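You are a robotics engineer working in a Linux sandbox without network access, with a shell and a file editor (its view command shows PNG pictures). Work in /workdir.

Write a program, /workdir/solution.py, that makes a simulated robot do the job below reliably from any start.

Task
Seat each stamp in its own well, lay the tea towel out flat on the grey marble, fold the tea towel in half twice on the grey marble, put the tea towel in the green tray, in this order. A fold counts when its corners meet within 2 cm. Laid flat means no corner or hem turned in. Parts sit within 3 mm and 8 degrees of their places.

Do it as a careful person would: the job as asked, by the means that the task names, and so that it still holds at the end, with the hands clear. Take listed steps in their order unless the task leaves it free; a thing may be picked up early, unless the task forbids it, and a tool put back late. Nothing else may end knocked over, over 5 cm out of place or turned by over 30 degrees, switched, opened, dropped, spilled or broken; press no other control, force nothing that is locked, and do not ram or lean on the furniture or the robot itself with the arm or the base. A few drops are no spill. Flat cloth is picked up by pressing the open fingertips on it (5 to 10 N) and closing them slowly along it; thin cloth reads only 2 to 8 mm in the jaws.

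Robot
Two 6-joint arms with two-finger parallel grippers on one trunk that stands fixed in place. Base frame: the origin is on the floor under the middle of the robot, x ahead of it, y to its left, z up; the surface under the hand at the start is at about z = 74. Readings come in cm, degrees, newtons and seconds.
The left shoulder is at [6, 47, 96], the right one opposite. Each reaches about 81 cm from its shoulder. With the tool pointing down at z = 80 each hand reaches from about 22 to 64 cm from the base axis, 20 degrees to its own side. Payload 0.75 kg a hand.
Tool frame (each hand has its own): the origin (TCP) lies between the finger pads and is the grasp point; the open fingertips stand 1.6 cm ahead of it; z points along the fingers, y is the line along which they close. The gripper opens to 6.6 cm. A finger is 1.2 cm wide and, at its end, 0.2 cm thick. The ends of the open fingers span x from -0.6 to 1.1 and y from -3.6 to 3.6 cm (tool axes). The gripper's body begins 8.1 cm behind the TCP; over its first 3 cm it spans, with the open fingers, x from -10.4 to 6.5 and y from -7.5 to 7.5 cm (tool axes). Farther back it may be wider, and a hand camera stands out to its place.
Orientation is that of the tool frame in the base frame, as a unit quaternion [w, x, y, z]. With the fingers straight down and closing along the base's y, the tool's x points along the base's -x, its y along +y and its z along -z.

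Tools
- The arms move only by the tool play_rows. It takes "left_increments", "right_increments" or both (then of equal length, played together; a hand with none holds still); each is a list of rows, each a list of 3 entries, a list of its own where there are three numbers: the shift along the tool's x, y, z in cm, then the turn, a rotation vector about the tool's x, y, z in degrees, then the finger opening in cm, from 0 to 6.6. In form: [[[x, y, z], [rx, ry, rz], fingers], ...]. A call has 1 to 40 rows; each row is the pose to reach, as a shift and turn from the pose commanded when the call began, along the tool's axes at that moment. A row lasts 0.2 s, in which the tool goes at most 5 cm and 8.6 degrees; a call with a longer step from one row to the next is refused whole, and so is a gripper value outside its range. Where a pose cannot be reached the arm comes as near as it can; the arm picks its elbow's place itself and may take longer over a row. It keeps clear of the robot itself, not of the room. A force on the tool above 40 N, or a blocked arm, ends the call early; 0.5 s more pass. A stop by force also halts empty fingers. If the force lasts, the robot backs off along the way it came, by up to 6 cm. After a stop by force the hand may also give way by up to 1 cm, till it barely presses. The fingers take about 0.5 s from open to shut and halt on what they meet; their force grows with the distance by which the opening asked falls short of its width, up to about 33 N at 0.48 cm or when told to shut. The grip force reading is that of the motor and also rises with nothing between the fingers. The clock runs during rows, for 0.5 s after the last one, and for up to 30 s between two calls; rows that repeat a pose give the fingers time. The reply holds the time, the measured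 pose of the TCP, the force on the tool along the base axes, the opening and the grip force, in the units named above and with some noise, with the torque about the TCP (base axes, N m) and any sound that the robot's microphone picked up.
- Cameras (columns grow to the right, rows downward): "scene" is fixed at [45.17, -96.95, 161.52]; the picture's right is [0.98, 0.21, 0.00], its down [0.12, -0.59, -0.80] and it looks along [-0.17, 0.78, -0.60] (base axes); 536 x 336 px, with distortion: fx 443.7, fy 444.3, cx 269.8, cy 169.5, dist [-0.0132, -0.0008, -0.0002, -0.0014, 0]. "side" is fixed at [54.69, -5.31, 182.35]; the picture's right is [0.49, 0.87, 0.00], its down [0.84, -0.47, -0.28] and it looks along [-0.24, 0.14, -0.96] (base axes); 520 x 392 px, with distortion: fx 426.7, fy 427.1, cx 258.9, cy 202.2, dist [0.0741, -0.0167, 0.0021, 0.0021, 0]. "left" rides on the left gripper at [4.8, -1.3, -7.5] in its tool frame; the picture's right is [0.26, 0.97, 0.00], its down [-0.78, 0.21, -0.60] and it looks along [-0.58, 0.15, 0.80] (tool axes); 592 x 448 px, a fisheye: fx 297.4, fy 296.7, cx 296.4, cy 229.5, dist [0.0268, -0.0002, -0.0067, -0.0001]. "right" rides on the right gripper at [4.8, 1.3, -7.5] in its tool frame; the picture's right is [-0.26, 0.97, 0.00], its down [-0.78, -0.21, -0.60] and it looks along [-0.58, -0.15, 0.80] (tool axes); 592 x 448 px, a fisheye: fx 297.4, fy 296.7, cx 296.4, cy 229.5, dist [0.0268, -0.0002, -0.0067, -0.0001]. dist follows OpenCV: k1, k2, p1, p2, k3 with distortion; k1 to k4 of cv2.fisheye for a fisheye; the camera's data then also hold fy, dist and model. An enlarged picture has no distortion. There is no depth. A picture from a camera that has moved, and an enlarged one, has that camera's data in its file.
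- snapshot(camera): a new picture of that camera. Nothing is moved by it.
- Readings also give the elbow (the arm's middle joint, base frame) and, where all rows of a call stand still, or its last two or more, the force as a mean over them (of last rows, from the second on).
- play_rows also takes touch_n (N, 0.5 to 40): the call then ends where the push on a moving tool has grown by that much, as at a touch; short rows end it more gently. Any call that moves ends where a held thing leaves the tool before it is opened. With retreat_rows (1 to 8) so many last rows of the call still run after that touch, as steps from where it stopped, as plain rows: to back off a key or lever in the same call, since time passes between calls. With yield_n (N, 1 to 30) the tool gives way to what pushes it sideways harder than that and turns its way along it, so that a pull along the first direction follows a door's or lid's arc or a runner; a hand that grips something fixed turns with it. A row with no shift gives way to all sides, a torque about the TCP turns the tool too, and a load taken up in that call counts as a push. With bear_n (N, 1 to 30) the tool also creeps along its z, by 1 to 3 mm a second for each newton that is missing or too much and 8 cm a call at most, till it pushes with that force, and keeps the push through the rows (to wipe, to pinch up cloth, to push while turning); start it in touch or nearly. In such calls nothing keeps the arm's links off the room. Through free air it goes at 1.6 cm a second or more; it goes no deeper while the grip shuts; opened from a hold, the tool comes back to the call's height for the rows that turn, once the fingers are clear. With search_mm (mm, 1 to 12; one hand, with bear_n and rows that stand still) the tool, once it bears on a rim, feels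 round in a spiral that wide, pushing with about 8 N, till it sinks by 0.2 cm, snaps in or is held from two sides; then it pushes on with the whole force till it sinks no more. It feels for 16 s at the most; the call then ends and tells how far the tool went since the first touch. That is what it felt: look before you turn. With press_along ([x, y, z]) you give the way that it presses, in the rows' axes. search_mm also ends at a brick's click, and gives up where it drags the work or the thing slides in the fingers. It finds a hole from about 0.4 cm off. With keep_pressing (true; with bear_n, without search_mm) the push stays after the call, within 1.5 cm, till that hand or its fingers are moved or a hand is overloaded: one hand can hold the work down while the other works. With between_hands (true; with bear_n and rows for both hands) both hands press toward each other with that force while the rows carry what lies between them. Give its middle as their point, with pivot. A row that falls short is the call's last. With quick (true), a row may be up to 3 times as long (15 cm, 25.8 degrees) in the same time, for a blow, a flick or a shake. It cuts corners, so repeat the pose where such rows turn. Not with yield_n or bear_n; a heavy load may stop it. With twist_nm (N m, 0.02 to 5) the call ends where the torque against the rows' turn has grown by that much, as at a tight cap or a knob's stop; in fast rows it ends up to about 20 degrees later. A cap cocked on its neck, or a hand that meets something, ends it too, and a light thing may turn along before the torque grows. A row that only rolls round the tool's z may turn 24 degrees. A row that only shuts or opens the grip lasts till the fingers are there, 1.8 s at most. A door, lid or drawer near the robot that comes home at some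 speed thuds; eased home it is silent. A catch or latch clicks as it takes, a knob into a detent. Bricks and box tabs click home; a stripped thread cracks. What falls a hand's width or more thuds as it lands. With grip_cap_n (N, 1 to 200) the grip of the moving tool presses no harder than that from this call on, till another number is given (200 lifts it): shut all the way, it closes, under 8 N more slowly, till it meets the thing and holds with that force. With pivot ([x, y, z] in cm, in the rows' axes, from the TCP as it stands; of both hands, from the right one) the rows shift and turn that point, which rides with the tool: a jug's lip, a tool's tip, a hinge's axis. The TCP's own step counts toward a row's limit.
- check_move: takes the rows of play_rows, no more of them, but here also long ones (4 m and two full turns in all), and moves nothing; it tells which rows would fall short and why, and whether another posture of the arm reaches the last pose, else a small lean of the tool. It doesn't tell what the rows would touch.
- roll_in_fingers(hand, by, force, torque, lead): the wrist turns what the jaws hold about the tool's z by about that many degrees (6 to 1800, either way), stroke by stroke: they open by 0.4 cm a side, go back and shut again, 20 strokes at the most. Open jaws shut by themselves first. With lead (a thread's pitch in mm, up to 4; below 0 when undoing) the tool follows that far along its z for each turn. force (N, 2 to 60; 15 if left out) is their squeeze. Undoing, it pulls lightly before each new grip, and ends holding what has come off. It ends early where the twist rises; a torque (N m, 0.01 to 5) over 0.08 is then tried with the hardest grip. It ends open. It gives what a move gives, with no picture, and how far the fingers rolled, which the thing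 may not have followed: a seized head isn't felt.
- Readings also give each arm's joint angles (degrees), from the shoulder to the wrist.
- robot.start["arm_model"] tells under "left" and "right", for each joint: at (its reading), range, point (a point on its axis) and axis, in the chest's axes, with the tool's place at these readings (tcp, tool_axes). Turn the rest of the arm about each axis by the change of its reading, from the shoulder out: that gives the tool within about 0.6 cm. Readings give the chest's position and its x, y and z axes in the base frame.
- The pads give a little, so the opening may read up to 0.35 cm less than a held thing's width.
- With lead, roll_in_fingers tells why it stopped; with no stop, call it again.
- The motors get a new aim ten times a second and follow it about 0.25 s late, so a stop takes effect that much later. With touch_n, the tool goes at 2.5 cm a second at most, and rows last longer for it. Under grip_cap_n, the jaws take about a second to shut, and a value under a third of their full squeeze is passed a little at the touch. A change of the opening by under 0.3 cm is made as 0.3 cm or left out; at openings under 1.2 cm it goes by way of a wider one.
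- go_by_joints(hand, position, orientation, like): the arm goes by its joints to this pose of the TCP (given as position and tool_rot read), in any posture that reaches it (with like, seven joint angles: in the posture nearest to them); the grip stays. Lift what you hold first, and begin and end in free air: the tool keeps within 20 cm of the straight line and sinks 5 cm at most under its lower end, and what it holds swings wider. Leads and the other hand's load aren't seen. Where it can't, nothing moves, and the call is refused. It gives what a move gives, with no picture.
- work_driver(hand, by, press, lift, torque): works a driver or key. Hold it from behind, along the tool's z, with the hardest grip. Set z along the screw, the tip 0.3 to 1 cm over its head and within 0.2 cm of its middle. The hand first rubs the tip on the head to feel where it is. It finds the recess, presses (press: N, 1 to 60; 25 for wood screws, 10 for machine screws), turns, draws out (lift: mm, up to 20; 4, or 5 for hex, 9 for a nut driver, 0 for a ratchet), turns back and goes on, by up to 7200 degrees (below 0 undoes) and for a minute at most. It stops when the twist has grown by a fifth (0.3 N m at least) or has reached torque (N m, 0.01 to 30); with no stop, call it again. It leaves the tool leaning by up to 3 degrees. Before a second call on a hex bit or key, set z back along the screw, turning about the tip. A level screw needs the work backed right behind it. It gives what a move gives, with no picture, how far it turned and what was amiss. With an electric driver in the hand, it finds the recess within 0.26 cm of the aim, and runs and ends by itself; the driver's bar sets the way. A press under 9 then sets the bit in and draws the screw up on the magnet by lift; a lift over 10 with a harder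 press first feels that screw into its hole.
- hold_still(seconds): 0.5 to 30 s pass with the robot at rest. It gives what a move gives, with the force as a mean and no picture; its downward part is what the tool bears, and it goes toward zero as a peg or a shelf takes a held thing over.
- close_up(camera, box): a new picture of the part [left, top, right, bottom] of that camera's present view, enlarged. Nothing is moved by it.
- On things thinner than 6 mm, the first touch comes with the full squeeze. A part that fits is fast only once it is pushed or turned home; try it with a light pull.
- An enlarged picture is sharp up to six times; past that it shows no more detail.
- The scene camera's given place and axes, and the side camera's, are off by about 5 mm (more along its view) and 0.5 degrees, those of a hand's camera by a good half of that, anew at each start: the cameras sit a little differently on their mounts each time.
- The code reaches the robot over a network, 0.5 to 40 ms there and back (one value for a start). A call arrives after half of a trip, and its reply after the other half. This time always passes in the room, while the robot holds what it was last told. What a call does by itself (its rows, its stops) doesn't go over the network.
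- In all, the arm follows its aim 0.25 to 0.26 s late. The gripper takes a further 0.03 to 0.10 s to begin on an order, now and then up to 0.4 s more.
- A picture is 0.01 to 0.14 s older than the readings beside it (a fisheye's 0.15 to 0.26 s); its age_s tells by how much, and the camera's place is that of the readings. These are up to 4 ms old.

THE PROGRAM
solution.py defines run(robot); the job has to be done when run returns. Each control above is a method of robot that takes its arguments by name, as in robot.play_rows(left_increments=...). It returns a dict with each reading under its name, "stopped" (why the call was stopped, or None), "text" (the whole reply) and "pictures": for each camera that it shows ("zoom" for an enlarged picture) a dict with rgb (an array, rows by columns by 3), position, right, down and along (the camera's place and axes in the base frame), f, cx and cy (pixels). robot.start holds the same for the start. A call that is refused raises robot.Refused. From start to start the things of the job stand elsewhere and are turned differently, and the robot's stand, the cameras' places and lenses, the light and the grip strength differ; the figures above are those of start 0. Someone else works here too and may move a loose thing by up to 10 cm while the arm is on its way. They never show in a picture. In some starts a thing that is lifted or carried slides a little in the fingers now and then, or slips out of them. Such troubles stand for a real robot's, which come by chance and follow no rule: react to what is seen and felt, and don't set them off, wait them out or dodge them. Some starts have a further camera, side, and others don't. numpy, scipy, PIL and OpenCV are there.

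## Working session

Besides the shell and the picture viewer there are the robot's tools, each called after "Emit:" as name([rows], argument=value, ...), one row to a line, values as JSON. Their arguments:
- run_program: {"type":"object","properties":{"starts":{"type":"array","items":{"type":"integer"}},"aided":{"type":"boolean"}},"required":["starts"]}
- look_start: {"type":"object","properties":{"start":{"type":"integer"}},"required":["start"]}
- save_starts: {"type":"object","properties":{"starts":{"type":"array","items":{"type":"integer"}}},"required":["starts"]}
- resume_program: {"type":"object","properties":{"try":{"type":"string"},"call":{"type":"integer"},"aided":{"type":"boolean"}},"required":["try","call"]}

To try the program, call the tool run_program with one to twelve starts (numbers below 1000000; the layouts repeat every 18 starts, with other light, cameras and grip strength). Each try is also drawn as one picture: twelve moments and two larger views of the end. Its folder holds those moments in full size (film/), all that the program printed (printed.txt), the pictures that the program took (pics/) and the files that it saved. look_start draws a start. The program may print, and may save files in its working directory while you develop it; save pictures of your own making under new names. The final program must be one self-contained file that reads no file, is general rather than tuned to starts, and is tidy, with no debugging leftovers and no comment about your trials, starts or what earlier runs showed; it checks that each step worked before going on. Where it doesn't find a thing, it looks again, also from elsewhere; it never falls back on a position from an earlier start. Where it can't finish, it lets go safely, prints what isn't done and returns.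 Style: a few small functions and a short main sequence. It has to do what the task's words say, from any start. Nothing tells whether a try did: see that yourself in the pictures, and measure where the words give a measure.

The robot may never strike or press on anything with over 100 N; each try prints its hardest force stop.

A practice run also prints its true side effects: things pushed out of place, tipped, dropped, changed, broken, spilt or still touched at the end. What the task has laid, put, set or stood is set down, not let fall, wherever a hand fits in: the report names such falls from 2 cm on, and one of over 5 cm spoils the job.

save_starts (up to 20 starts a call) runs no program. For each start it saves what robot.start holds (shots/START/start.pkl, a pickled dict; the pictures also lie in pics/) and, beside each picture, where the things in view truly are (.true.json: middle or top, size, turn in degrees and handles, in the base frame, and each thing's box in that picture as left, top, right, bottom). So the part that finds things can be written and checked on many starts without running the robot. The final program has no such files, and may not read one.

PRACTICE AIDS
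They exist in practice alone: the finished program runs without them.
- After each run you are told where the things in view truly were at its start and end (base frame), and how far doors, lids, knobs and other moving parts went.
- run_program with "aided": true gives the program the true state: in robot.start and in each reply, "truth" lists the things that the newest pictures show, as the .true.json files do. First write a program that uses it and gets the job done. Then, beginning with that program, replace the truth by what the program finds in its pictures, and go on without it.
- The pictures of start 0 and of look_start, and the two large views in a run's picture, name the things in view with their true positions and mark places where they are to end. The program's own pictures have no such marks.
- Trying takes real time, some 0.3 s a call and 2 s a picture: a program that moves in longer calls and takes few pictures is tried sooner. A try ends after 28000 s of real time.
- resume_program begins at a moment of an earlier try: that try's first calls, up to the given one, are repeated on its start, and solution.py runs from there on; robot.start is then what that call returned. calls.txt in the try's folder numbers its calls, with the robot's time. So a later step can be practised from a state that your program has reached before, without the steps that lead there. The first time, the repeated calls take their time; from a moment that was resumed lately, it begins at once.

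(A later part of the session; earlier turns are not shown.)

Emit:
run_program(starts=[0,1,2,3,4,5,6,7,8,9,10,11], aided=true)

```text
start 0: the program ran to its end; ended at 569 s after 311 calls; force stops 0; side effects: none; picture: runs/070_start0/film.png
truly, at the start (base frame, cm): round biscuit stamp middle [28.8, -30.0, 77.2], turned -2.0 degrees; square biscuit stamp middle [34.5, -14.3, 77.2], turned -65.0 degrees; six-sided biscuit stamp middle [33.1, -20.7, 77.2], turned -178.0 degrees; oval biscuit stamp middle [40.5, -20.7, 77.2], turned -116.0 degrees; three-sided biscuit stamp middle [35.0, -29.0, 77.2], turned -125.0 degrees; diamond biscuit stamp middle [27.0, -23.3, 77.2], turned 98.0 degrees; oblong biscuit stamp middle [41.7, -14.4, 77.2], turned 112.0 degrees; tea towel middle [40.2, 24.0, 75.6], its own corners [[40.7, 9.8, 74.1], [46.1, 22.7, 74.1], [33.3, 34.6, 74.1], [37.0, 27.4, 76.8]], 24% lying open; grey marble top [41.0, 15.0, 74.0], turned -90.0 degrees; towel tray top [39.8, 46.5, 74.4], turned -97.0 degrees; drying board middle [40.5, -21.5, 74.5], turned -90.0 degrees; stamp holder middle [50.8, -21.5, 75.8], turned -90.0 degrees; skinning box front clip middle [37.0, -35.1, 74.6], turned to 0.0 degrees (shut 0.0, open 90.0); green tray middle [39.8, 46.5, 75.1], turned -97.0 degrees
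truly, at the end (base frame, cm): round biscuit stamp middle [28.8, -30.0, 77.2], turned -2.0 degrees; square biscuit stamp middle [34.5, -14.3, 77.2], turned -65.0 degrees; six-sided biscuit stamp middle [33.1, -20.7, 77.2], turned -178.0 degrees; oval biscuit stamp middle [40.5, -20.7, 77.2], turned -116.0 degrees; three-sided biscuit stamp middle [35.0, -29.0, 77.2], turned -125.0 degrees; diamond biscuit stamp middle [27.0, -23.3, 77.2], turned 98.0 degrees; oblong biscuit stamp middle [41.7, -14.4, 77.2], turned 112.0 degrees; tea towel middle [46.9, 11.5, 74.6], its own corners [[55.5, -10.6, 75.6], [53.0, 28.4, 74.2], [31.7, 33.3, 74.2], [39.5, -9.4, 74.9]], 67% lying open; grey marble top [41.0, 15.0, 74.0], turned -90.0 degrees; towel tray top [39.8, 46.5, 74.4], turned -97.0 degrees; grid middle [30.5, -64.0, 76.4], turned -90.0 degrees; skinning box back clip middle [37.0, -49.8, 74.6], turned to 0.0 degrees (shut 0.0, open 90.0); skinning box right clip middle [26.7, -42.5, 74.6], turned to 0.0 degrees (shut 0.0, open 90.0); skinning box middle [46.0, -64.0, 77.5], turned -90.0 degrees; skinning box lid middle [37.0, -42.5, 75.7], turned -180.0 degrees; skinning box front clip middle [37.0, -35.1, 74.6], turned to 0.0 degrees (shut 0.0, open 90.0)
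truly, parts that move: skinning box front clip turns from 0 (shut) to 90 (open) degrees: 0 at the start, 0 to 0 on the way, 0 at the end; skinning box back clip turns from 0 (shut) to 90 (open) degrees: 0 at the start, 0 to 0 on the way, 0 at the end; skinning box right clip turns from 0 (shut) to 90 (open) degrees: 0 at the start, 0 to 0 on the way, 0 at the end; second window handle turns from 0 (shut) to 90 (open) degrees: 0 at the start, 0 to 0 on the way, 0 at the end; skinning box left clip turns from 0 (shut) to 90 (open) degrees: 0 at the start, 0 to 0 on the way, 0 at the end

start 1: the program ran to its end; ended at 501 s after 295 calls; force stops 0; side effects: none; picture: runs/070_start1/film.png
truly, at the start (base frame, cm): round biscuit stamp middle [28.3, -16.9, 77.2], turned 33.0 degrees; square biscuit stamp middle [36.5, -2.5, 77.2], turned -56.0 degrees; six-sided biscuit stamp middle [35.4, -11.0, 77.2], turned 71.0 degrees; oval biscuit stamp middle [40.9, -20.3, 77.2], turned -6.0 degrees; three-sided biscuit stamp middle [35.0, -19.0, 77.2], turned -125.0 degrees; diamond biscuit stamp middle [27.3, -4.8, 77.2], turned 128.0 degrees; oblong biscuit stamp middle [40.7, -11.5, 77.2], turned -80.0 degrees; tea towel middle [39.9, 30.8, 75.8], its own corners [[41.3, 16.2, 74.1], [45.8, 30.3, 74.1], [33.0, 41.7, 74.1], [35.0, 32.3, 75.6]], 21% lying open; grey marble top [41.0, 25.0, 74.0], turned -90.0 degrees; towel tray top [39.2, 56.6, 74.4], turned -83.0 degrees; drying board middle [40.5, -11.5, 74.5], turned -90.0 degrees; stamp holder middle [50.8, -11.5, 75.8], turned -90.0 degrees; skinning box front clip middle [37.0, -25.1, 74.6], turned to 0.0 degrees (shut 0.0, open 90.0); skinning box lid middle [37.0, -32.5, 75.7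], turned -180.0 degrees; skinning box right clip middle [26.7, -32.5, 74.6], turned to 0.0 degrees (shut 0.0, open 90.0); skinning box left clip middle [47.3, -32.5, 74.6], turned to 0.0 degrees (shut 0.0, open 90.0)
truly, at the end (base frame, cm): round biscuit stamp middle [28.3, -16.9, 77.2], turned 33.0 degrees; square biscuit stamp middle [36.5, -2.5, 77.2], turned -56.0 degrees; six-sided biscuit stamp middle [35.4, -11.0, 77.2], turned 71.0 degrees; oval biscuit stamp middle [40.9, -20.3, 77.2], turned -6.0 degrees; three-sided biscuit stamp middle [35.0, -19.0, 77.2], turned -125.0 degrees; diamond biscuit stamp middle [27.3, -4.8, 77.2], turned 128.0 degrees; oblong biscuit stamp middle [40.7, -11.5, 77.2], turned -80.0 degrees; tea towel middle [40.4, 22.2, 74.2], its own corners [[25.8, 0.3, 75.5], [28.1, 41.7, 75.5], [56.0, 44.2, 74.1], [55.9, 0.5, 74.1]], 98% lying open; grey marble top [41.0, 25.0, 74.0], turned -90.0 degrees; towel tray top [39.2, 56.6, 74.4], turned -83.0 degrees; grid middle [30.5, -54.0, 76.4], turned -90.0 degrees; tray middle [32.0, -74.5, 74.8], turned -90.0 degrees; skinning box middle [46.0, -54.0, 77.5], turned -90.0 degrees; skinning box back clip middle [37.0, -39.8, 74.6], turned to 0.0 degrees (shut 0.0, open 90.0); skinning box right clip middle [26.7, -32.5, 74.6], turned to 0.0 degrees (shut 0.0, open 90.0); skinning box lid middle [37.0, -32.5, 75.7], turned -180.0 degrees
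truly, parts that move: skinning box front clip turns from 0 (shut) to 90 (open) degrees: 0 at the start, 0 to 0 on the way, 0 at the end; skinning box right clip turns from 0 (shut) to 90 (open) degrees: 0 at the start, 0 to 0 on the way, 0 at the end; skinning box left clip turns from 0 (shut) to 90 (open) degrees: 0 at the start, 0 to 0 on the way, 0 at the end; skinning box back clip turns from 0 (shut) to 90 (open) degrees: 0 at the start, 0 to 0 on the way, 0 at the end; second window handle turns from 0 (shut) to 90 (open) degrees: 0 at the start, 0 to 0 on the way, 0 at the end

start 2: the program ran to its end; ended at 784 s after 406 calls; force stops 0; side effects: none; picture: runs/070_start2/film.png
truly, at the start (base frame, cm): round biscuit stamp middle [28.0, -18.7, 77.2], turned -90.0 degrees; square biscuit stamp middle [40.8, -17.9, 77.2], turned -83.0 degrees; six-sided biscuit stamp middle [29.8, -11.9, 77.2], turned -71.0 degrees; oval biscuit stamp middle [35.8, -2.7, 77.2], turned -148.0 degrees; three-sided biscuit stamp middle [35.0, -19.1, 77.2], turned -125.0 degrees; diamond biscuit stamp middle [28.0, -4.3, 77.2], turned -120.0 degrees; oblong biscuit stamp middle [41.3, -6.9, 77.2], turned -108.0 degrees; tea towel middle [37.9, 28.4, 75.8], its own corners [[39.0, 15.1, 74.1], [43.9, 29.3, 74.1], [32.1, 39.6, 74.1], [32.9, 31.1, 76.6]], 20% lying open; grey marble top [41.0, 25.0, 74.0], turned -90.0 degrees; towel tray top [39.6, 56.6, 74.4], turned -78.0 degrees; drying board middle [40.5, -11.5, 74.5], turned -90.0 degrees; stamp holder middle [50.8, -11.5, 75.8], turned -90.0 degrees; skinning box front clip middle [37.0, -25.1, 74.6], turned to 0.0 degrees (shut 0.0, open 90.0); skinning box lid middle [37.0, -32.5,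 75.7], turned -180.0 degrees; skinning box right clip middle [26.7, -32.5, 74.6], turned to 0.0 degrees (shut 0.0, open 90.0); green tray middle [39.6, 56.6, 75.1], turned -78.0 degrees
truly, at the end (base frame, cm): round biscuit stamp middle [28.0, -18.7, 77.2], turned -90.0 degrees; square biscuit stamp middle [40.8, -17.9, 77.2], turned -83.0 degrees; six-sided biscuit stamp middle [29.8, -11.9, 77.2], turned -71.0 degrees; oval biscuit stamp middle [35.8, -2.7, 77.2], turned -148.0 degrees; three-sided biscuit stamp middle [35.0, -19.1, 77.2], turned -125.0 degrees; diamond biscuit stamp middle [28.0, -4.3, 77.2], turned -120.0 degrees; oblong biscuit stamp middle [41.3, -6.9, 77.2], turned -108.0 degrees; tea towel middle [38.1, 53.7, 75.5], its own corners [[53.2, 54.2, 76.2], [42.0, 46.9, 74.1], [45.0, 46.9, 75.8], [51.2, 47.3, 75.5]], 29% lying open; grey marble top [41.0, 25.0, 74.0], turned -90.0 degrees; towel tray top [39.6, 56.6, 74.4], turned -78.0 degrees; grid middle [30.5, -54.0, 76.4], turned -90.0 degrees; tray middle [32.0, -74.5, 74.8], turned -90.0 degrees; skinning box middle [46.0, -54.0, 77.5], turned -90.0 degrees; skinning box back clip middle [37.0, -39.9, 74.6], turned to 0.0 degrees (shut 0.0, open 90.0); green tray middle [39.6, 56.6, 75.1], turned -78.0 degrees; skinning box right clip middle [26.7, -32.5, 74.6], turned to 0.0 degrees (shut 0.0, open 90.0)
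truly, parts that move: skinning box front clip turns from 0 (shut) to 90 (open) degrees: 0 at the start, 0 to 0 on the way, 0 at the end; skinning box right clip turns from 0 (shut) to 90 (open) degrees: 0 at the start, 0 to 0 on the way, 0 at the end; skinning box back clip turns from 0 (shut) to 90 (open) degrees: 0 at the start, 0 to 0 on the way, 0 at the end; skinning box left clip turns from 0 (shut) to 90 (open) degrees: 0 at the start, 0 to 0 on the way, 0 at the end; second window handle turns from 0 (shut) to 90 (open) degrees: 0 at the start, 0 to 0 on the way, 0 at the end

start 3: the program ran to its end; ended at 344 s after 188 calls; force stops 0; side effects: tea towel is still touched; picture: runs/070_start3/film.png
truly, at the start (base frame, cm): round biscuit stamp middle [28.0, -28.7, 77.2], turned -90.0 degrees; square biscuit stamp middle [34.3, -12.0, 77.2], turned 57.0 degrees; six-sided biscuit stamp middle [28.0, -21.5, 77.2], turned -75.0 degrees; oval biscuit stamp middle [34.5, -21.5, 77.2], turned -40.0 degrees; three-sided biscuit stamp middle [40.1, -30.8, 77.2], turned -94.0 degrees; diamond biscuit stamp middle [28.0, -14.3, 77.2], turned -120.0 degrees; oblong biscuit stamp middle [39.5, -20.4, 77.2], turned -88.0 degrees; tea towel middle [39.1, 15.1, 76.0], its own corners [[41.6, 1.1, 74.1], [45.0, 14.7, 74.1], [32.0, 25.9, 74.1], [31.2, 15.6, 74.1]], 21% lying open; grey marble top [41.0, 15.0, 74.0], turned -90.0 degrees; towel tray top [39.0, 49.5, 74.4], turned -90.0 degrees; drying board middle [40.5, -21.5, 74.5], turned -90.0 degrees; stamp holder middle [50.8, -21.5, 75.8], turned -90.0 degrees; skinning box front clip middle [37.0, -35.1, 74.6], turned to 0.0 degrees (shut 0.0, open 90.0); skinning box lid middle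 [37.0, -42.5, 75.7], turned -180.0 degrees; skinning box left clip middle [47.3, -42.5, 74.6], turned to 0.0 degrees (shut 0.0, open 90.0); skinning box right clip middle [26.7, -42.5, 74.6], turned to 0.0 degrees (shut 0.0, open 90.0)
truly, at the end (base frame, cm): round biscuit stamp middle [28.0, -28.7, 77.2], turned -90.0 degrees; square biscuit stamp middle [34.3, -12.0, 77.2], turned 57.0 degrees; six-sided biscuit stamp middle [28.0, -21.5, 77.2], turned -75.0 degrees; oval biscuit stamp middle [34.5, -21.5, 77.2], turned -40.0 degrees; three-sided biscuit stamp middle [40.1, -30.8, 77.2], turned -94.0 degrees; diamond biscuit stamp middle [28.0, -14.3, 77.2], turned -120.0 degrees; oblong biscuit stamp middle [39.5, -20.4, 77.2], turned -88.0 degrees; tea towel middle [47.6, 17.0, 77.8], its own corners [[34.5, 22.2, 74.1], [29.2, 12.7, 74.6], [55.1, 17.8, 75.0], [58.5, 19.5, 74.1]], 30% lying open; grey marble top [41.0, 15.0, 74.0], turned -90.0 degrees; towel tray top [39.0, 49.5, 74.4], turned -90.0 degrees; stamp holder middle [50.8, -21.5, 75.8], turned -90.0 degrees; yellow t-shirt middle [65.4, 49.7, 77.1], its own corners (two of the hem, then the upper outer ends) [[68.6, 50.8, 74.9], [66.0, 51.5, 74.1], [59.6, 58.3, 74.1], [68.1, 39.7, 74.2]], the middle of its top edge [61.0, 48.0, 74.2], 21% lying open; drying board middle [40.5, -21.5, 74.5], turned -90.0 degrees; green tray middle [39.0, 49.5, 75.1], turned -90.0 degrees; second window handle middle [82.9, 30.6, 122.7], turned to 0.0 degrees (shut 0.0, open 90.0)
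truly, parts that move: skinning box front clip turns from 0 (shut) to 90 (open) degrees: 0 at the start, 0 to 0 on the way, 0 at the end; skinning box left clip turns from 0 (shut) to 90 (open) degrees: 0 at the start, 0 to 0 on the way, 0 at the end; skinning box right clip turns from 0 (shut) to 90 (open) degrees: 0 at the start, 0 to 0 on the way, 0 at the end; skinning box back clip turns from 0 (shut) to 90 (open) degrees: 0 at the start, 0 to 0 on the way, 0 at the end; second window handle turns from 0 (shut) to 90 (open) degrees: 0 at the start, 0 to 0 on the way, 0 at the end

start 4: the program ran to its end; ended at 375 s after 215 calls; force stops 0; side effects: none; picture: runs/070_start4/film.png
truly, at the start (base frame, cm): round biscuit stamp middle [29.1, -30.1, 77.2], turned -31.0 degrees; square biscuit stamp middle [36.2, -15.6, 77.2], turned 69.0 degrees; six-sided biscuit stamp middle [28.0, -21.5, 77.2], turned -75.0 degrees; oval biscuit stamp middle [34.5, -21.5, 77.2], turned -40.0 degrees; three-sided biscuit stamp middle [38.6, -27.3, 77.2], turned 175.0 degrees; diamond biscuit stamp middle [27.8, -11.7, 77.2], turned 104.0 degrees; oblong biscuit stamp middle [40.7, -21.5, 77.2], turned -80.0 degrees; tea towel middle [38.8, 14.7, 75.9], its own corners [[41.0, 0.6, 74.1], [44.5, 13.3, 74.1], [32.8, 25.9, 74.1], [35.9, 16.9, 77.2]], 21% lying open; grey marble top [41.0, 15.0, 74.0], turned -90.0 degrees; towel tray top [39.6, 49.3, 74.4], turned -90.0 degrees; drying board middle [40.5, -21.5, 74.5], turned -90.0 degrees; stamp holder middle [50.8, -21.5, 75.8], turned -90.0 degrees; skinning box front clip middle [37.0, -35.1, 74.6], turned to 0.0 degrees (shut 0.0, open 90.0); skinning box lid middle [37.0, -42.5, 75.7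], turned -180.0 degrees; skinning box right clip middle [26.7, -42.5, 74.6], turned to 0.0 degrees (shut 0.0, open 90.0); skinning box left clip middle [47.3, -42.5, 74.6], turned to 0.0 degrees (shut 0.0, open 90.0)
truly, at the end (base frame, cm): round biscuit stamp middle [29.1, -30.1, 77.2], turned -31.0 degrees; square biscuit stamp middle [36.2, -15.6, 77.2], turned 69.0 degrees; six-sided biscuit stamp middle [28.0, -21.5, 77.2], turned -75.0 degrees; oval biscuit stamp middle [34.5, -21.5, 77.2], turned -40.0 degrees; three-sided biscuit stamp middle [38.6, -27.3, 77.2], turned 175.0 degrees; diamond biscuit stamp middle [27.6, -12.1, 77.2], turned 119.0 degrees; oblong biscuit stamp middle [40.7, -21.5, 77.2], turned -80.0 degrees; tea towel middle [38.9, 49.6, 74.9], its own corners [[48.9, 41.7, 75.4], [50.4, 43.5, 75.1], [50.4, 43.4, 74.8], [48.8, 42.4, 74.5]], 26% lying open; grey marble top [41.0, 15.0, 74.0], turned -90.0 degrees; towel tray top [39.6, 49.3, 74.4], turned -90.0 degrees; grid middle [30.5, -64.0, 76.4], turned -90.0 degrees; skinning box back clip middle [37.0, -49.9, 74.6], turned to 0.0 degrees (shut 0.0, open 90.0); skinning box right clip middle [26.7, -42.5, 74.6], turned to 0.0 degrees (shut 0.0, open 90.0); skinning box lid middle [37.0, -42.5, 75.7], turned -180.0 degrees; skinning box middle [46.0, -64.0, 77.5], turned -90.0 degrees; skinning box front clip middle [37.0, -35.1, 74.6], turned to 0.0 degrees (shut 0.0, open 90.0)
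truly, parts that move: skinning box front clip turns from 0 (shut) to 90 (open) degrees: 0 at the start, 0 to 0 on the way, 0 at the end; skinning box right clip turns from 0 (shut) to 90 (open) degrees: 0 at the start, 0 to 0 on the way, 0 at the end; skinning box left clip turns from 0 (shut) to 90 (open) degrees: 0 at the start, 0 to 0 on the way, 0 at the end; skinning box back clip turns from 0 (shut) to 90 (open) degrees: 0 at the start, 0 to 0 on the way, 0 at the end; second window handle turns from 0 (shut) to 90 (open) degrees: 0 at the start, 0 to 0 on the way, 0 at the end

start 5: the program ran to its end; ended at 408 s after 229 calls; force stops 0; side effects: none; picture: runs/070_start5/film.png
truly, at the start (base frame, cm): round biscuit stamp middle [28.0, -28.7, 77.2], turned -90.0 degrees; square biscuit stamp middle [37.0, -12.3, 77.2], turned -32.0 degrees; six-sided biscuit stamp middle [28.0, -21.5, 77.2], turned -75.0 degrees; oval biscuit stamp middle [34.5, -21.5, 77.2], turned -40.0 degrees; three-sided biscuit stamp middle [35.0, -29.0, 77.2], turned -125.0 degrees; diamond biscuit stamp middle [28.3, -11.5, 77.2], turned 63.0 degrees; oblong biscuit stamp middle [40.7, -21.5, 77.2], turned -80.0 degrees; tea towel middle [40.1, 14.5, 75.9], its own corners [[42.6, 0.1, 74.1], [46.3, 14.8, 74.1], [33.3, 25.6, 74.1], [31.4, 11.6, 74.2]], 23% lying open; grey marble top [41.0, 15.0, 74.0], turned -90.0 degrees; towel tray top [40.1, 47.7, 74.4], turned -83.0 degrees; drying board middle [40.5, -21.5, 74.5], turned -90.0 degrees; stamp holder middle [50.8, -21.5, 75.8], turned -90.0 degrees; skinning box front clip middle [37.0, -35.1, 74.6], turned to 0.0 degrees (shut 0.0, open 90.0); green tray middle [40.1, 47.7, 75.1], turned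 -83.0 degrees; skinning box lid middle [37.0, -42.5, 75.7], turned -180.0 degrees; skinning box right clip middle [26.7, -42.5, 74.6], turned to 0.0 degrees (shut 0.0, open 90.0)
truly, at the end (base frame, cm): round biscuit stamp middle [28.0, -28.7, 77.2], turned -90.0 degrees; square biscuit stamp middle [37.0, -12.3, 77.2], turned -32.0 degrees; six-sided biscuit stamp middle [28.0, -21.5, 77.2], turned -75.0 degrees; oval biscuit stamp middle [34.5, -21.5, 77.2], turned -40.0 degrees; three-sided biscuit stamp middle [35.0, -29.0, 77.2], turned -125.0 degrees; diamond biscuit stamp middle [28.3, -11.5, 77.2], turned 63.0 degrees; oblong biscuit stamp middle [40.7, -21.5, 77.2], turned -80.0 degrees; tea towel middle [40.3, 47.7, 74.8], its own corners [[51.2, 41.1, 75.8], [52.7, 43.4, 75.0], [52.4, 42.7, 74.5], [51.2, 41.3, 74.5]], 27% lying open; grey marble top [41.0, 15.0, 74.0], turned -90.0 degrees; towel tray top [40.1, 47.7, 74.4], turned -83.0 degrees; grid middle [30.5, -64.0, 76.4], turned -90.0 degrees; skinning box back clip middle [37.0, -49.8, 74.6], turned to 0.0 degrees (shut 0.0, open 90.0); skinning box right clip middle [26.7, -42.5, 74.6], turned to 0.0 degrees (shut 0.0, open 90.0); skinning box middle [46.0, -64.0, 77.5], turned -90.0 degrees; skinning box lid middle [37.0, -42.5, 75.7], turned -180.0 degrees; green tray middle [40.1, 47.7, 75.1], turned -83.0 degrees
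truly, parts that move: skinning box front clip turns from 0 (shut) to 90 (open) degrees: 0 at the start, 0 to 0 on the way, 0 at the end; skinning box right clip turns from 0 (shut) to 90 (open) degrees: 0 at the start, 0 to 0 on the way, 0 at the end; skinning box back clip turns from 0 (shut) to 90 (open) degrees: 0 at the start, 0 to 0 on the way, 0 at the end; skinning box left clip turns from 0 (shut) to 90 (open) degrees: 0 at the start, 0 to 0 on the way, 0 at the end; second window handle turns from 0 (shut) to 90 (open) degrees: 0 at the start, 0 to 0 on the way, 0 at the end

start 6: the program ran to its end; ended at 415 s after 257 calls; force stops 0; side effects: none; picture: runs/070_start6/film.png
truly, at the start (base frame, cm): round biscuit stamp middle [28.4, -30.8, 77.2], turned -160.0 degrees; square biscuit stamp middle [34.5, -14.3, 77.2], turned -65.0 degrees; six-sided biscuit stamp middle [28.5, -24.8, 77.2], turned 102.0 degrees; oval biscuit stamp middle [40.2, -13.2, 77.2], turned 96.0 degrees; three-sided biscuit stamp middle [35.0, -29.1, 77.2], turned -125.0 degrees; diamond biscuit stamp middle [28.0, -14.3, 77.2], turned -120.0 degrees; oblong biscuit stamp middle [35.4, -20.5, 77.2], turned -69.0 degrees; tea towel middle [42.5, 19.7, 75.9], its own corners [[41.1, 5.9, 74.1], [47.6, 18.4, 74.1], [37.0, 32.1, 74.1], [38.9, 23.2, 76.8]], 22% lying open; grey marble top [41.0, 15.0, 74.0], turned -90.0 degrees; towel tray top [39.9, 48.6, 74.4], turned -92.0 degrees; drying board middle [40.5, -21.5, 74.5], turned -90.0 degrees; stamp holder middle [50.8, -21.5, 75.8], turned -90.0 degrees; skinning box front clip middle [37.0, -35.1, 74.6], turned to 0.0 degrees (shut 0.0, open 90.0)
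truly, at the end (base frame, cm): round biscuit stamp middle [28.4, -30.8, 77.2], turned -160.0 degrees; square biscuit stamp middle [34.5, -14.3, 77.2], turned -65.0 degrees; six-sided biscuit stamp middle [28.5, -24.8, 77.2], turned 102.0 degrees; oval biscuit stamp middle [40.2, -13.2, 77.2], turned 96.0 degrees; three-sided biscuit stamp middle [35.0, -29.1, 77.2], turned -125.0 degrees; diamond biscuit stamp middle [28.0, -14.3, 77.2], turned -120.0 degrees; oblong biscuit stamp middle [35.4, -20.5, 77.2], turned -69.0 degrees; tea towel middle [41.8, 12.8, 74.3], its own corners [[54.6, -8.2, 74.1], [55.1, 35.0, 74.1], [25.0, 34.3, 74.1], [30.5, -7.7, 76.3]], 90% lying open; grey marble top [41.0, 15.0, 74.0], turned -90.0 degrees; towel tray top [39.9, 48.6, 74.4], turned -92.0 degrees; grid middle [30.5, -64.0, 76.4], turned -90.0 degrees; skinning box back clip middle [37.0, -49.9, 74.6], turned to 0.0 degrees (shut 0.0, open 90.0); skinning box right clip middle [26.7, -42.5, 74.6], turned to 0.0 degrees (shut 0.0, open 90.0); skinning box middle [46.0, -64.0, 77.5], turned -90.0 degrees; skinning box lid middle [37.0, -42.5, 75.7], turned -180.0 degrees; skinning box front clip middle [37.0, -35.1, 74.6], turned to 0.0 degrees (shut 0.0, open 90.0)
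truly, parts that move: skinning box front clip turns from 0 (shut) to 90 (open) degrees: 0 at the start, 0 to 0 on the way, 0 at the end; skinning box back clip turns from 0 (shut) to 90 (open) degrees: 0 at the start, 0 to 0 on the way, 0 at the end; skinning box right clip turns from 0 (shut) to 90 (open) degrees: 0 at the start, 0 to 0 on the way, 0 at the end; second window handle turns from 0 (shut) to 90 (open) degrees: 0 at the start, 0 to 0 on the way, 0 at the end; skinning box left clip turns from 0 (shut) to 90 (open) degrees: 0 at the start, 0 to 0 on the way, 0 at the end

start 7: the program ran to its end; ended at 406 s after 228 calls; force stops 0; side effects: none; picture: runs/070_start7/film.png
truly, at the start (base frame, cm): round biscuit stamp middle [28.0, -28.7, 77.2], turned -90.0 degrees; square biscuit stamp middle [34.5, -14.3, 77.2], turned -65.0 degrees; six-sided biscuit stamp middle [41.8, -15.2, 77.2], turned -96.0 degrees; oval biscuit stamp middle [32.7, -20.8, 77.2], turned 84.0 degrees; three-sided biscuit stamp middle [35.0, -29.1, 77.2], turned -125.0 degrees; diamond biscuit stamp middle [28.0, -14.3, 77.2], turned -120.0 degrees; oblong biscuit stamp middle [41.0, -28.0, 77.2], turned 81.0 degrees; tea towel middle [42.4, 16.1, 76.2], its own corners [[42.5, 2.0, 74.1], [48.3, 15.3, 74.1], [36.4, 26.2, 74.1], [38.7, 16.0, 78.1]], 20% lying open; grey marble top [41.0, 15.0, 74.0], turned -90.0 degrees; towel tray top [40.4, 47.6, 74.4], turned -89.0 degrees; drying board middle [40.5, -21.5, 74.5], turned -90.0 degrees; green tray middle [40.4, 47.6, 75.1], turned -89.0 degrees; stamp holder middle [50.8, -21.5, 75.8], turned -90.0 degrees; skinning box front clip middle [37.0, -35.1, 74.6], turned to 0.0 degrees (shut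 0.0, open 90.0)
truly, at the end (base frame, cm): round biscuit stamp middle [28.0, -28.7, 77.2], turned -90.0 degrees; square biscuit stamp middle [34.5, -14.3, 77.2], turned -65.0 degrees; six-sided biscuit stamp middle [41.8, -15.2, 77.2], turned -96.0 degrees; oval biscuit stamp middle [32.7, -20.8, 77.2], turned 84.0 degrees; three-sided biscuit stamp middle [35.0, -29.1, 77.2], turned -125.0 degrees; diamond biscuit stamp middle [28.0, -14.3, 77.2], turned -120.0 degrees; oblong biscuit stamp middle [41.0, -28.0, 77.2], turned 81.0 degrees; tea towel middle [39.9, 45.9, 74.8], its own corners [[50.3, 38.3, 76.2], [51.1, 41.2, 74.8], [52.2, 40.8, 74.5], [50.1, 38.1, 75.6]], 27% lying open; grey marble top [41.0, 15.0, 74.0], turned -90.0 degrees; towel tray top [40.4, 47.6, 74.4], turned -89.0 degrees; grid middle [30.5, -64.0, 76.4], turned -90.0 degrees; skinning box back clip middle [37.0, -49.9, 74.6], turned to 0.0 degrees (shut 0.0, open 90.0); skinning box right clip middle [26.7, -42.5, 74.6], turned to 0.0 degrees (shut 0.0, open 90.0); skinning box middle [46.0, -64.0, 77.5], turned -90.0 degrees; skinning box lid middle [37.0, -42.5, 75.7], turned -180.0 degrees; green tray middle [40.4, 47.6, 75.1], turned -89.0 degrees
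truly, parts that move: skinning box front clip turns from 0 (shut) to 90 (open) degrees: 0 at the start, 0 to 0 on the way, 0 at the end; skinning box back clip turns from 0 (shut) to 90 (open) degrees: 0 at the start, 0 to 0 on the way, 0 at the end; skinning box right clip turns from 0 (shut) to 90 (open) degrees: 0 at the start, 0 to 0 on the way, 0 at the end; skinning box left clip turns from 0 (shut) to 90 (open) degrees: 0 at the start, 0 to 0 on the way, 0 at the end; second window handle turns from 0 (shut) to 90 (open) degrees: 0 at the start, 0 to 0 on the way, 0 at the end

start 8: the program ran to its end; ended at 251 s after 157 calls; force stops 0; side effects: none; picture: runs/070_start8/film.png
truly, at the start (base frame, cm): round biscuit stamp middle [28.0, -38.7, 77.2], turned -90.0 degrees; square biscuit stamp middle [34.5, -24.3, 77.2], turned -65.0 degrees; six-sided biscuit stamp middle [28.0, -31.5, 77.2], turned -75.0 degrees; oval biscuit stamp middle [34.5, -31.5, 77.2], turned -40.0 degrees; three-sided biscuit stamp middle [35.0, -39.1, 77.2], turned -125.0 degrees; diamond biscuit stamp middle [28.0, -24.3, 77.2], turned -120.0 degrees; oblong biscuit stamp middle [40.7, -27.4, 77.2], turned 66.0 degrees; tea towel middle [36.1, 6.6, 76.0], its own corners [[38.2, -7.8, 74.1], [41.7, 5.4, 74.1], [28.4, 16.1, 74.1], [32.7, 9.0, 77.0]], 21% lying open; grey marble top [41.0, 5.0, 74.0], turned -90.0 degrees; towel tray top [40.8, 36.4, 74.4], turned -88.0 degrees; stamp holder middle [50.8, -31.5, 75.8], turned -90.0 degrees; drying board middle [40.5, -31.5, 74.5], turned -90.0 degrees; skinning box front clip middle [37.0, -45.1, 74.6], turned to 0.0 degrees (shut 0.0, open 90.0); skinning box left clip middle [47.3, -52.5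, 74.6], turned to 0.0 degrees (shut 0.0, open 90.0); skinning box lid middle [37.0, -52.5, 75.7], turned -180.0 degrees; skinning box back clip middle [37.0, -59.9, 74.6], turned to 0.0 degrees (shut 0.0, open 90.0)
truly, at the end (base frame, cm): round biscuit stamp middle [28.0, -38.7, 77.2], turned -90.0 degrees; square biscuit stamp middle [34.5, -24.3, 77.2], turned -65.0 degrees; six-sided biscuit stamp middle [28.0, -31.5, 77.2], turned -75.0 degrees; oval biscuit stamp middle [34.5, -31.5, 77.2], turned -40.0 degrees; three-sided biscuit stamp middle [35.0, -39.1, 77.2], turned -125.0 degrees; diamond biscuit stamp middle [28.0, -24.3, 77.2], turned -120.0 degrees; oblong biscuit stamp middle [40.7, -27.4, 77.2], turned 66.0 degrees; tea towel middle [37.2, -13.2, 75.6], its own corners [[31.3, -14.1, 78.6], [37.5, -18.3, 74.1], [20.7, -9.7, 74.5], [43.5, -18.1, 76.9]], 23% lying open; grey marble top [41.0, 5.0, 74.0], turned -90.0 degrees; towel tray top [40.8, 36.4, 74.4], turned -88.0 degrees; skinning box right clip middle [26.7, -52.5, 74.6], turned to 0.0 degrees (shut 0.0, open 90.0); skinning box back clip middle [37.0, -59.9, 74.6], turned to 0.0 degrees (shut 0.0, open 90.0); skinning box lid middle [37.0, -52.5, 75.7], turned -180.0 degrees; grid middle [30.5, -74.0, 76.4], turned -90.0 degrees; skinning box front clip middle [37.0, -45.1, 74.6], turned to 0.0 degrees (shut 0.0, open 90.0); skinning box left clip middle [47.3, -52.5, 74.6], turned to 0.0 degrees (shut 0.0, open 90.0)
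truly, parts that move: skinning box front clip turns from 0 (shut) to 90 (open) degrees: 0 at the start, 0 to 0 on the way, 0 at the end; skinning box left clip turns from 0 (shut) to 90 (open) degrees: 0 at the start, 0 to 0 on the way, 0 at the end; skinning box back clip turns from 0 (shut) to 90 (open) degrees: 0 at the start, 0 to 0 on the way, 0 at the end; skinning box right clip turns from 0 (shut) to 90 (open) degrees: 0 at the start, 0 to 0 on the way, 0 at the end

start 9: the program ran to its end; ended at 829 s after 435 calls; force stops 0; side effects: none; picture: runs/070_start9/film.png
truly, at the start (base frame, cm): round biscuit stamp middle [28.0, -28.7, 77.2], turned -90.0 degrees; square biscuit stamp middle [40.1, -12.8, 77.2], turned -52.0 degrees; six-sided biscuit stamp middle [28.0, -21.5, 77.2], turned -75.0 degrees; oval biscuit stamp middle [34.5, -21.5, 77.2], turned -40.0 degrees; three-sided biscuit stamp middle [35.0, -29.1, 77.2], turned -125.0 degrees; diamond biscuit stamp middle [28.0, -14.3, 77.2], turned -120.0 degrees; oblong biscuit stamp middle [40.7, -21.5, 77.2], turned -80.0 degrees; tea towel middle [37.7, 21.2, 75.9], its own corners [[38.7, 8.0, 74.1], [43.0, 22.6, 74.1], [29.7, 32.1, 74.1], [35.6, 23.5, 77.4]], 20% lying open; grey marble top [41.0, 15.0, 74.0], turned -90.0 degrees; towel tray top [39.4, 48.3, 74.4], turned -84.0 degrees; drying board middle [40.5, -21.5, 74.5], turned -90.0 degrees; stamp holder middle [50.8, -21.5, 75.8], turned -90.0 degrees; skinning box front clip middle [37.0, -35.1, 74.6], turned to 0.0 degrees (shut 0.0, open 90.0); skinning box lid middle [37.0, -42.5, 75.7], turned -180.0 degrees; skinning box right clip middle [26.7, -42.5, 74.6], turned to 0.0 degrees (shut 0.0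, open 90.0); skinning box left clip middle [47.3, -42.5, 74.6], turned to 0.0 degrees (shut 0.0, open 90.0)
truly, at the end (base frame, cm): round biscuit stamp middle [28.0, -28.7, 77.2], turned -90.0 degrees; square biscuit stamp middle [40.1, -12.8, 77.2], turned -52.0 degrees; six-sided biscuit stamp middle [28.0, -21.5, 77.2], turned -75.0 degrees; oval biscuit stamp middle [34.5, -21.5, 77.2], turned -40.0 degrees; three-sided biscuit stamp middle [35.0, -29.1, 77.2], turned -125.0 degrees; diamond biscuit stamp middle [28.0, -14.3, 77.2], turned -120.0 degrees; oblong biscuit stamp middle [40.7, -21.5, 77.2], turned -80.0 degrees; tea towel middle [37.0, 13.0, 74.6], its own corners [[50.1, 35.2, 75.5], [43.5, 4.8, 74.2], [39.1, -4.1, 75.5], [23.5, 27.3, 75.2]], 66% lying open; grey marble top [41.0, 15.0, 74.0], turned -90.0 degrees; towel tray top [39.4, 48.3, 74.4], turned -84.0 degrees; grid middle [30.5, -64.0, 76.4], turned -90.0 degrees; skinning box back clip middle [37.0, -49.9, 74.6], turned to 0.0 degrees (shut 0.0, open 90.0); skinning box right clip middle [26.7, -42.5, 74.6], turned to 0.0 degrees (shut 0.0, open 90.0); skinning box middle [46.0, -64.0, 77.5], turned -90.0 degrees; skinning box lid middle [37.0, -42.5, 75.7], turned -180.0 degrees; skinning box front clip middle [37.0, -35.1, 74.6], turned to 0.0 degrees (shut 0.0, open 90.0)
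truly, parts that move: skinning box front clip turns from 0 (shut) to 90 (open) degrees: 0 at the start, 0 to 0 on the way, 0 at the end; skinning box right clip turns from 0 (shut) to 90 (open) degrees: 0 at the start, 0 to 0 on the way, 0 at the end; skinning box left clip turns from 0 (shut) to 90 (open) degrees: 0 at the start, 0 to 0 on the way, 0 at the end; skinning box back clip turns from 0 (shut) to 90 (open) degrees: 0 at the start, 0 to 0 on the way, 0 at the end; second window handle turns from 0 (shut) to 90 (open) degrees: 0 at the start, 0 to 0 on the way, 0 at the end

start 10: the program ran to its end; ended at 458 s after 238 calls; force stops 0; side effects: none; picture: runs/070_start10/film.png
truly, at the start (base frame, cm): round biscuit stamp middle [28.0, -28.7, 77.2], turned -90.0 degrees; square biscuit stamp middle [34.5, -14.3, 77.2], turned -65.0 degrees; six-sided biscuit stamp middle [27.8, -22.8, 77.2], turned -129.0 degrees; oval biscuit stamp middle [34.5, -21.5, 77.2], turned -40.0 degrees; three-sided biscuit stamp middle [35.0, -29.1, 77.2], turned -125.0 degrees; diamond biscuit stamp middle [28.0, -14.3, 77.2], turned -120.0 degrees; oblong biscuit stamp middle [40.7, -21.5, 77.2], turned -80.0 degrees; tea towel middle [36.2, 18.1, 75.9], its own corners [[38.4, 4.9, 74.1], [42.3, 17.3, 74.1], [29.1, 28.1, 74.1], [32.6, 19.4, 77.5]], 21% lying open; grey marble top [41.0, 15.0, 74.0], turned -90.0 degrees; towel tray top [41.4, 49.3, 74.4], turned -91.0 degrees; drying board middle [40.5, -21.5, 74.5], turned -90.0 degrees; stamp holder middle [50.8, -21.5, 75.8], turned -90.0 degrees; skinning box front clip middle [37.0, -35.1, 74.6], turned to 0.0 degrees (shut 0.0, open 90.0); skinning box lid middle [37.0, -42.5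, 75.7], turned -180.0 degrees; skinning box right clip middle [26.7, -42.5, 74.6], turned to 0.0 degrees (shut 0.0, open 90.0); skinning box left clip middle [47.3, -42.5, 74.6], turned to 0.0 degrees (shut 0.0, open 90.0)
truly, at the end (base frame, cm): round biscuit stamp middle [28.0, -28.7, 77.2], turned -90.0 degrees; square biscuit stamp middle [34.5, -14.3, 77.2], turned -65.0 degrees; six-sided biscuit stamp middle [27.8, -22.8, 77.2], turned -129.0 degrees; oval biscuit stamp middle [34.5, -21.5, 77.2], turned -40.0 degrees; three-sided biscuit stamp middle [35.0, -29.1, 77.2], turned -125.0 degrees; diamond biscuit stamp middle [28.0, -14.3, 77.2], turned -120.0 degrees; oblong biscuit stamp middle [40.7, -21.5, 77.2], turned -80.0 degrees; tea towel middle [37.8, 22.8, 76.5], its own corners [[38.2, 25.4, 74.1], [36.8, 13.5, 74.5], [32.2, 15.5, 74.1], [37.6, 29.7, 74.1]], 15% lying open; grey marble top [41.0, 15.0, 74.0], turned -90.0 degrees; towel tray top [41.4, 49.3, 74.4], turned -91.0 degrees; grid middle [30.5, -64.0, 76.4], turned -90.0 degrees; skinning box back clip middle [37.0, -49.9, 74.6], turned to 0.0 degrees (shut 0.0, open 90.0); skinning box right clip middle [26.7, -42.5, 74.6], turned to 0.0 degrees (shut 0.0, open 90.0); skinning box middle [46.0, -64.0, 77.5], turned -90.0 degrees; skinning box lid middle [37.0, -42.5, 75.7], turned -180.0 degrees; skinning box front clip middle [37.0, -35.1, 74.6], turned to 0.0 degrees (shut 0.0, open 90.0)
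truly, parts that move: skinning box front clip turns from 0 (shut) to 90 (open) degrees: 0 at the start, 0 to 0 on the way, 0 at the end; skinning box right clip turns from 0 (shut) to 90 (open) degrees: 0 at the start, 0 to 0 on the way, 0 at the end; skinning box left clip turns from 0 (shut) to 90 (open) degrees: 0 at the start, 0 to 0 on the way, 0 at the end; skinning box back clip turns from 0 (shut) to 90 (open) degrees: 0 at the start, 0 to 0 on the way, 0 at the end; second window handle turns from 0 (shut) to 90 (open) degrees: 0 at the start, 0 to 0 on the way, 0 at the end

start 11: the program ran to its end; ended at 744 s after 386 calls; force stops 0; side effects: none; picture: runs/070_start11/film.png
truly, at the start (base frame, cm): round biscuit stamp middle [27.8, -30.9, 77.2], turned 30.0 degrees; square biscuit stamp middle [35.4, -16.0, 77.2], turned -8.0 degrees; six-sided biscuit stamp middle [28.0, -21.5, 77.2], turned -75.0 degrees; oval biscuit stamp middle [33.9, -26.2, 77.2], turned -84.0 degrees; three-sided biscuit stamp middle [40.7, -30.3, 77.2], turned 64.0 degrees; diamond biscuit stamp middle [29.0, -14.8, 77.2], turned 111.0 degrees; oblong biscuit stamp middle [41.6, -20.2, 77.2], turned -113.0 degrees; tea towel middle [36.1, 17.8, 76.0], its own corners [[37.5, 4.4, 74.1], [41.8, 17.6, 74.1], [28.6, 26.4, 74.1], [32.1, 16.2, 77.8]], 20% lying open; grey marble top [41.0, 15.0, 74.0], turned -90.0 degrees; towel tray top [40.5, 49.0, 74.4], turned -88.0 degrees; drying board middle [40.5, -21.5, 74.5], turned -90.0 degrees; stamp holder middle [50.8, -21.5, 75.8], turned -90.0 degrees; skinning box front clip middle [37.0, -35.1, 74.6], turned to 0.0 degrees (shut 0.0, open 90.0); skinning box lid middle [37.0, -42.5, 75.7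], turned -180.0 degrees; green tray middle [40.5, 49.0, 75.1], turned -88.0 degrees; skinning box left clip middle [47.3, -42.5, 74.6], turned to 0.0 degrees (shut 0.0, open 90.0)
truly, at the end (base frame, cm): round biscuit stamp middle [27.8, -30.9, 77.2], turned 30.0 degrees; square biscuit stamp middle [35.4, -16.0, 77.2], turned -8.0 degrees; six-sided biscuit stamp middle [28.0, -21.5, 77.2], turned -75.0 degrees; oval biscuit stamp middle [33.9, -26.2, 77.2], turned -84.0 degrees; three-sided biscuit stamp middle [40.7, -30.3, 77.2], turned 64.0 degrees; diamond biscuit stamp middle [29.0, -14.8, 77.2], turned 111.0 degrees; oblong biscuit stamp middle [41.6, -20.2, 77.2], turned -113.0 degrees; tea towel middle [34.1, 14.3, 74.6], its own corners [[38.0, 38.6, 76.4], [48.1, -2.8, 74.9], [41.2, -0.4, 77.5], [32.0, 30.0, 74.1]], 57% lying open; grey marble top [41.0, 15.0, 74.0], turned -90.0 degrees; towel tray top [40.5, 49.0, 74.4], turned -88.0 degrees; grid middle [30.5, -64.0, 76.4], turned -90.0 degrees; skinning box back clip middle [37.0, -49.9, 74.6], turned to 0.0 degrees (shut 0.0, open 90.0); skinning box right clip middle [26.7, -42.5, 74.6], turned to 0.0 degrees (shut 0.0, open 90.0); skinning box middle [46.0, -64.0, 77.5], turned -90.0 degrees; skinning box lid middle [37.0, -42.5, 75.7], turned -180.0 degrees; skinning box front clip middle [37.0, -35.1, 74.6], turned to 0.0 degrees (shut 0.0, open 90.0)
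truly, parts that move: skinning box front clip turns from 0 (shut) to 90 (open) degrees: 0 at the start, 0 to 0 on the way, 0 at the end; skinning box left clip turns from 0 (shut) to 90 (open) degrees: 0 at the start, 0 to 0 on the way, 0 at the end; skinning box back clip turns from 0 (shut) to 90 (open) degrees: 0 at the start, 0 to 0 on the way, 0 at the end; skinning box right clip turns from 0 (shut) to 90 (open) degrees: 0 at the start, 0 to 0 on the way, 0 at the end; second window handle turns from 0 (shut) to 90 (open) degrees: 0 at the start, 0 to 0 on the way, 0 at the end
```

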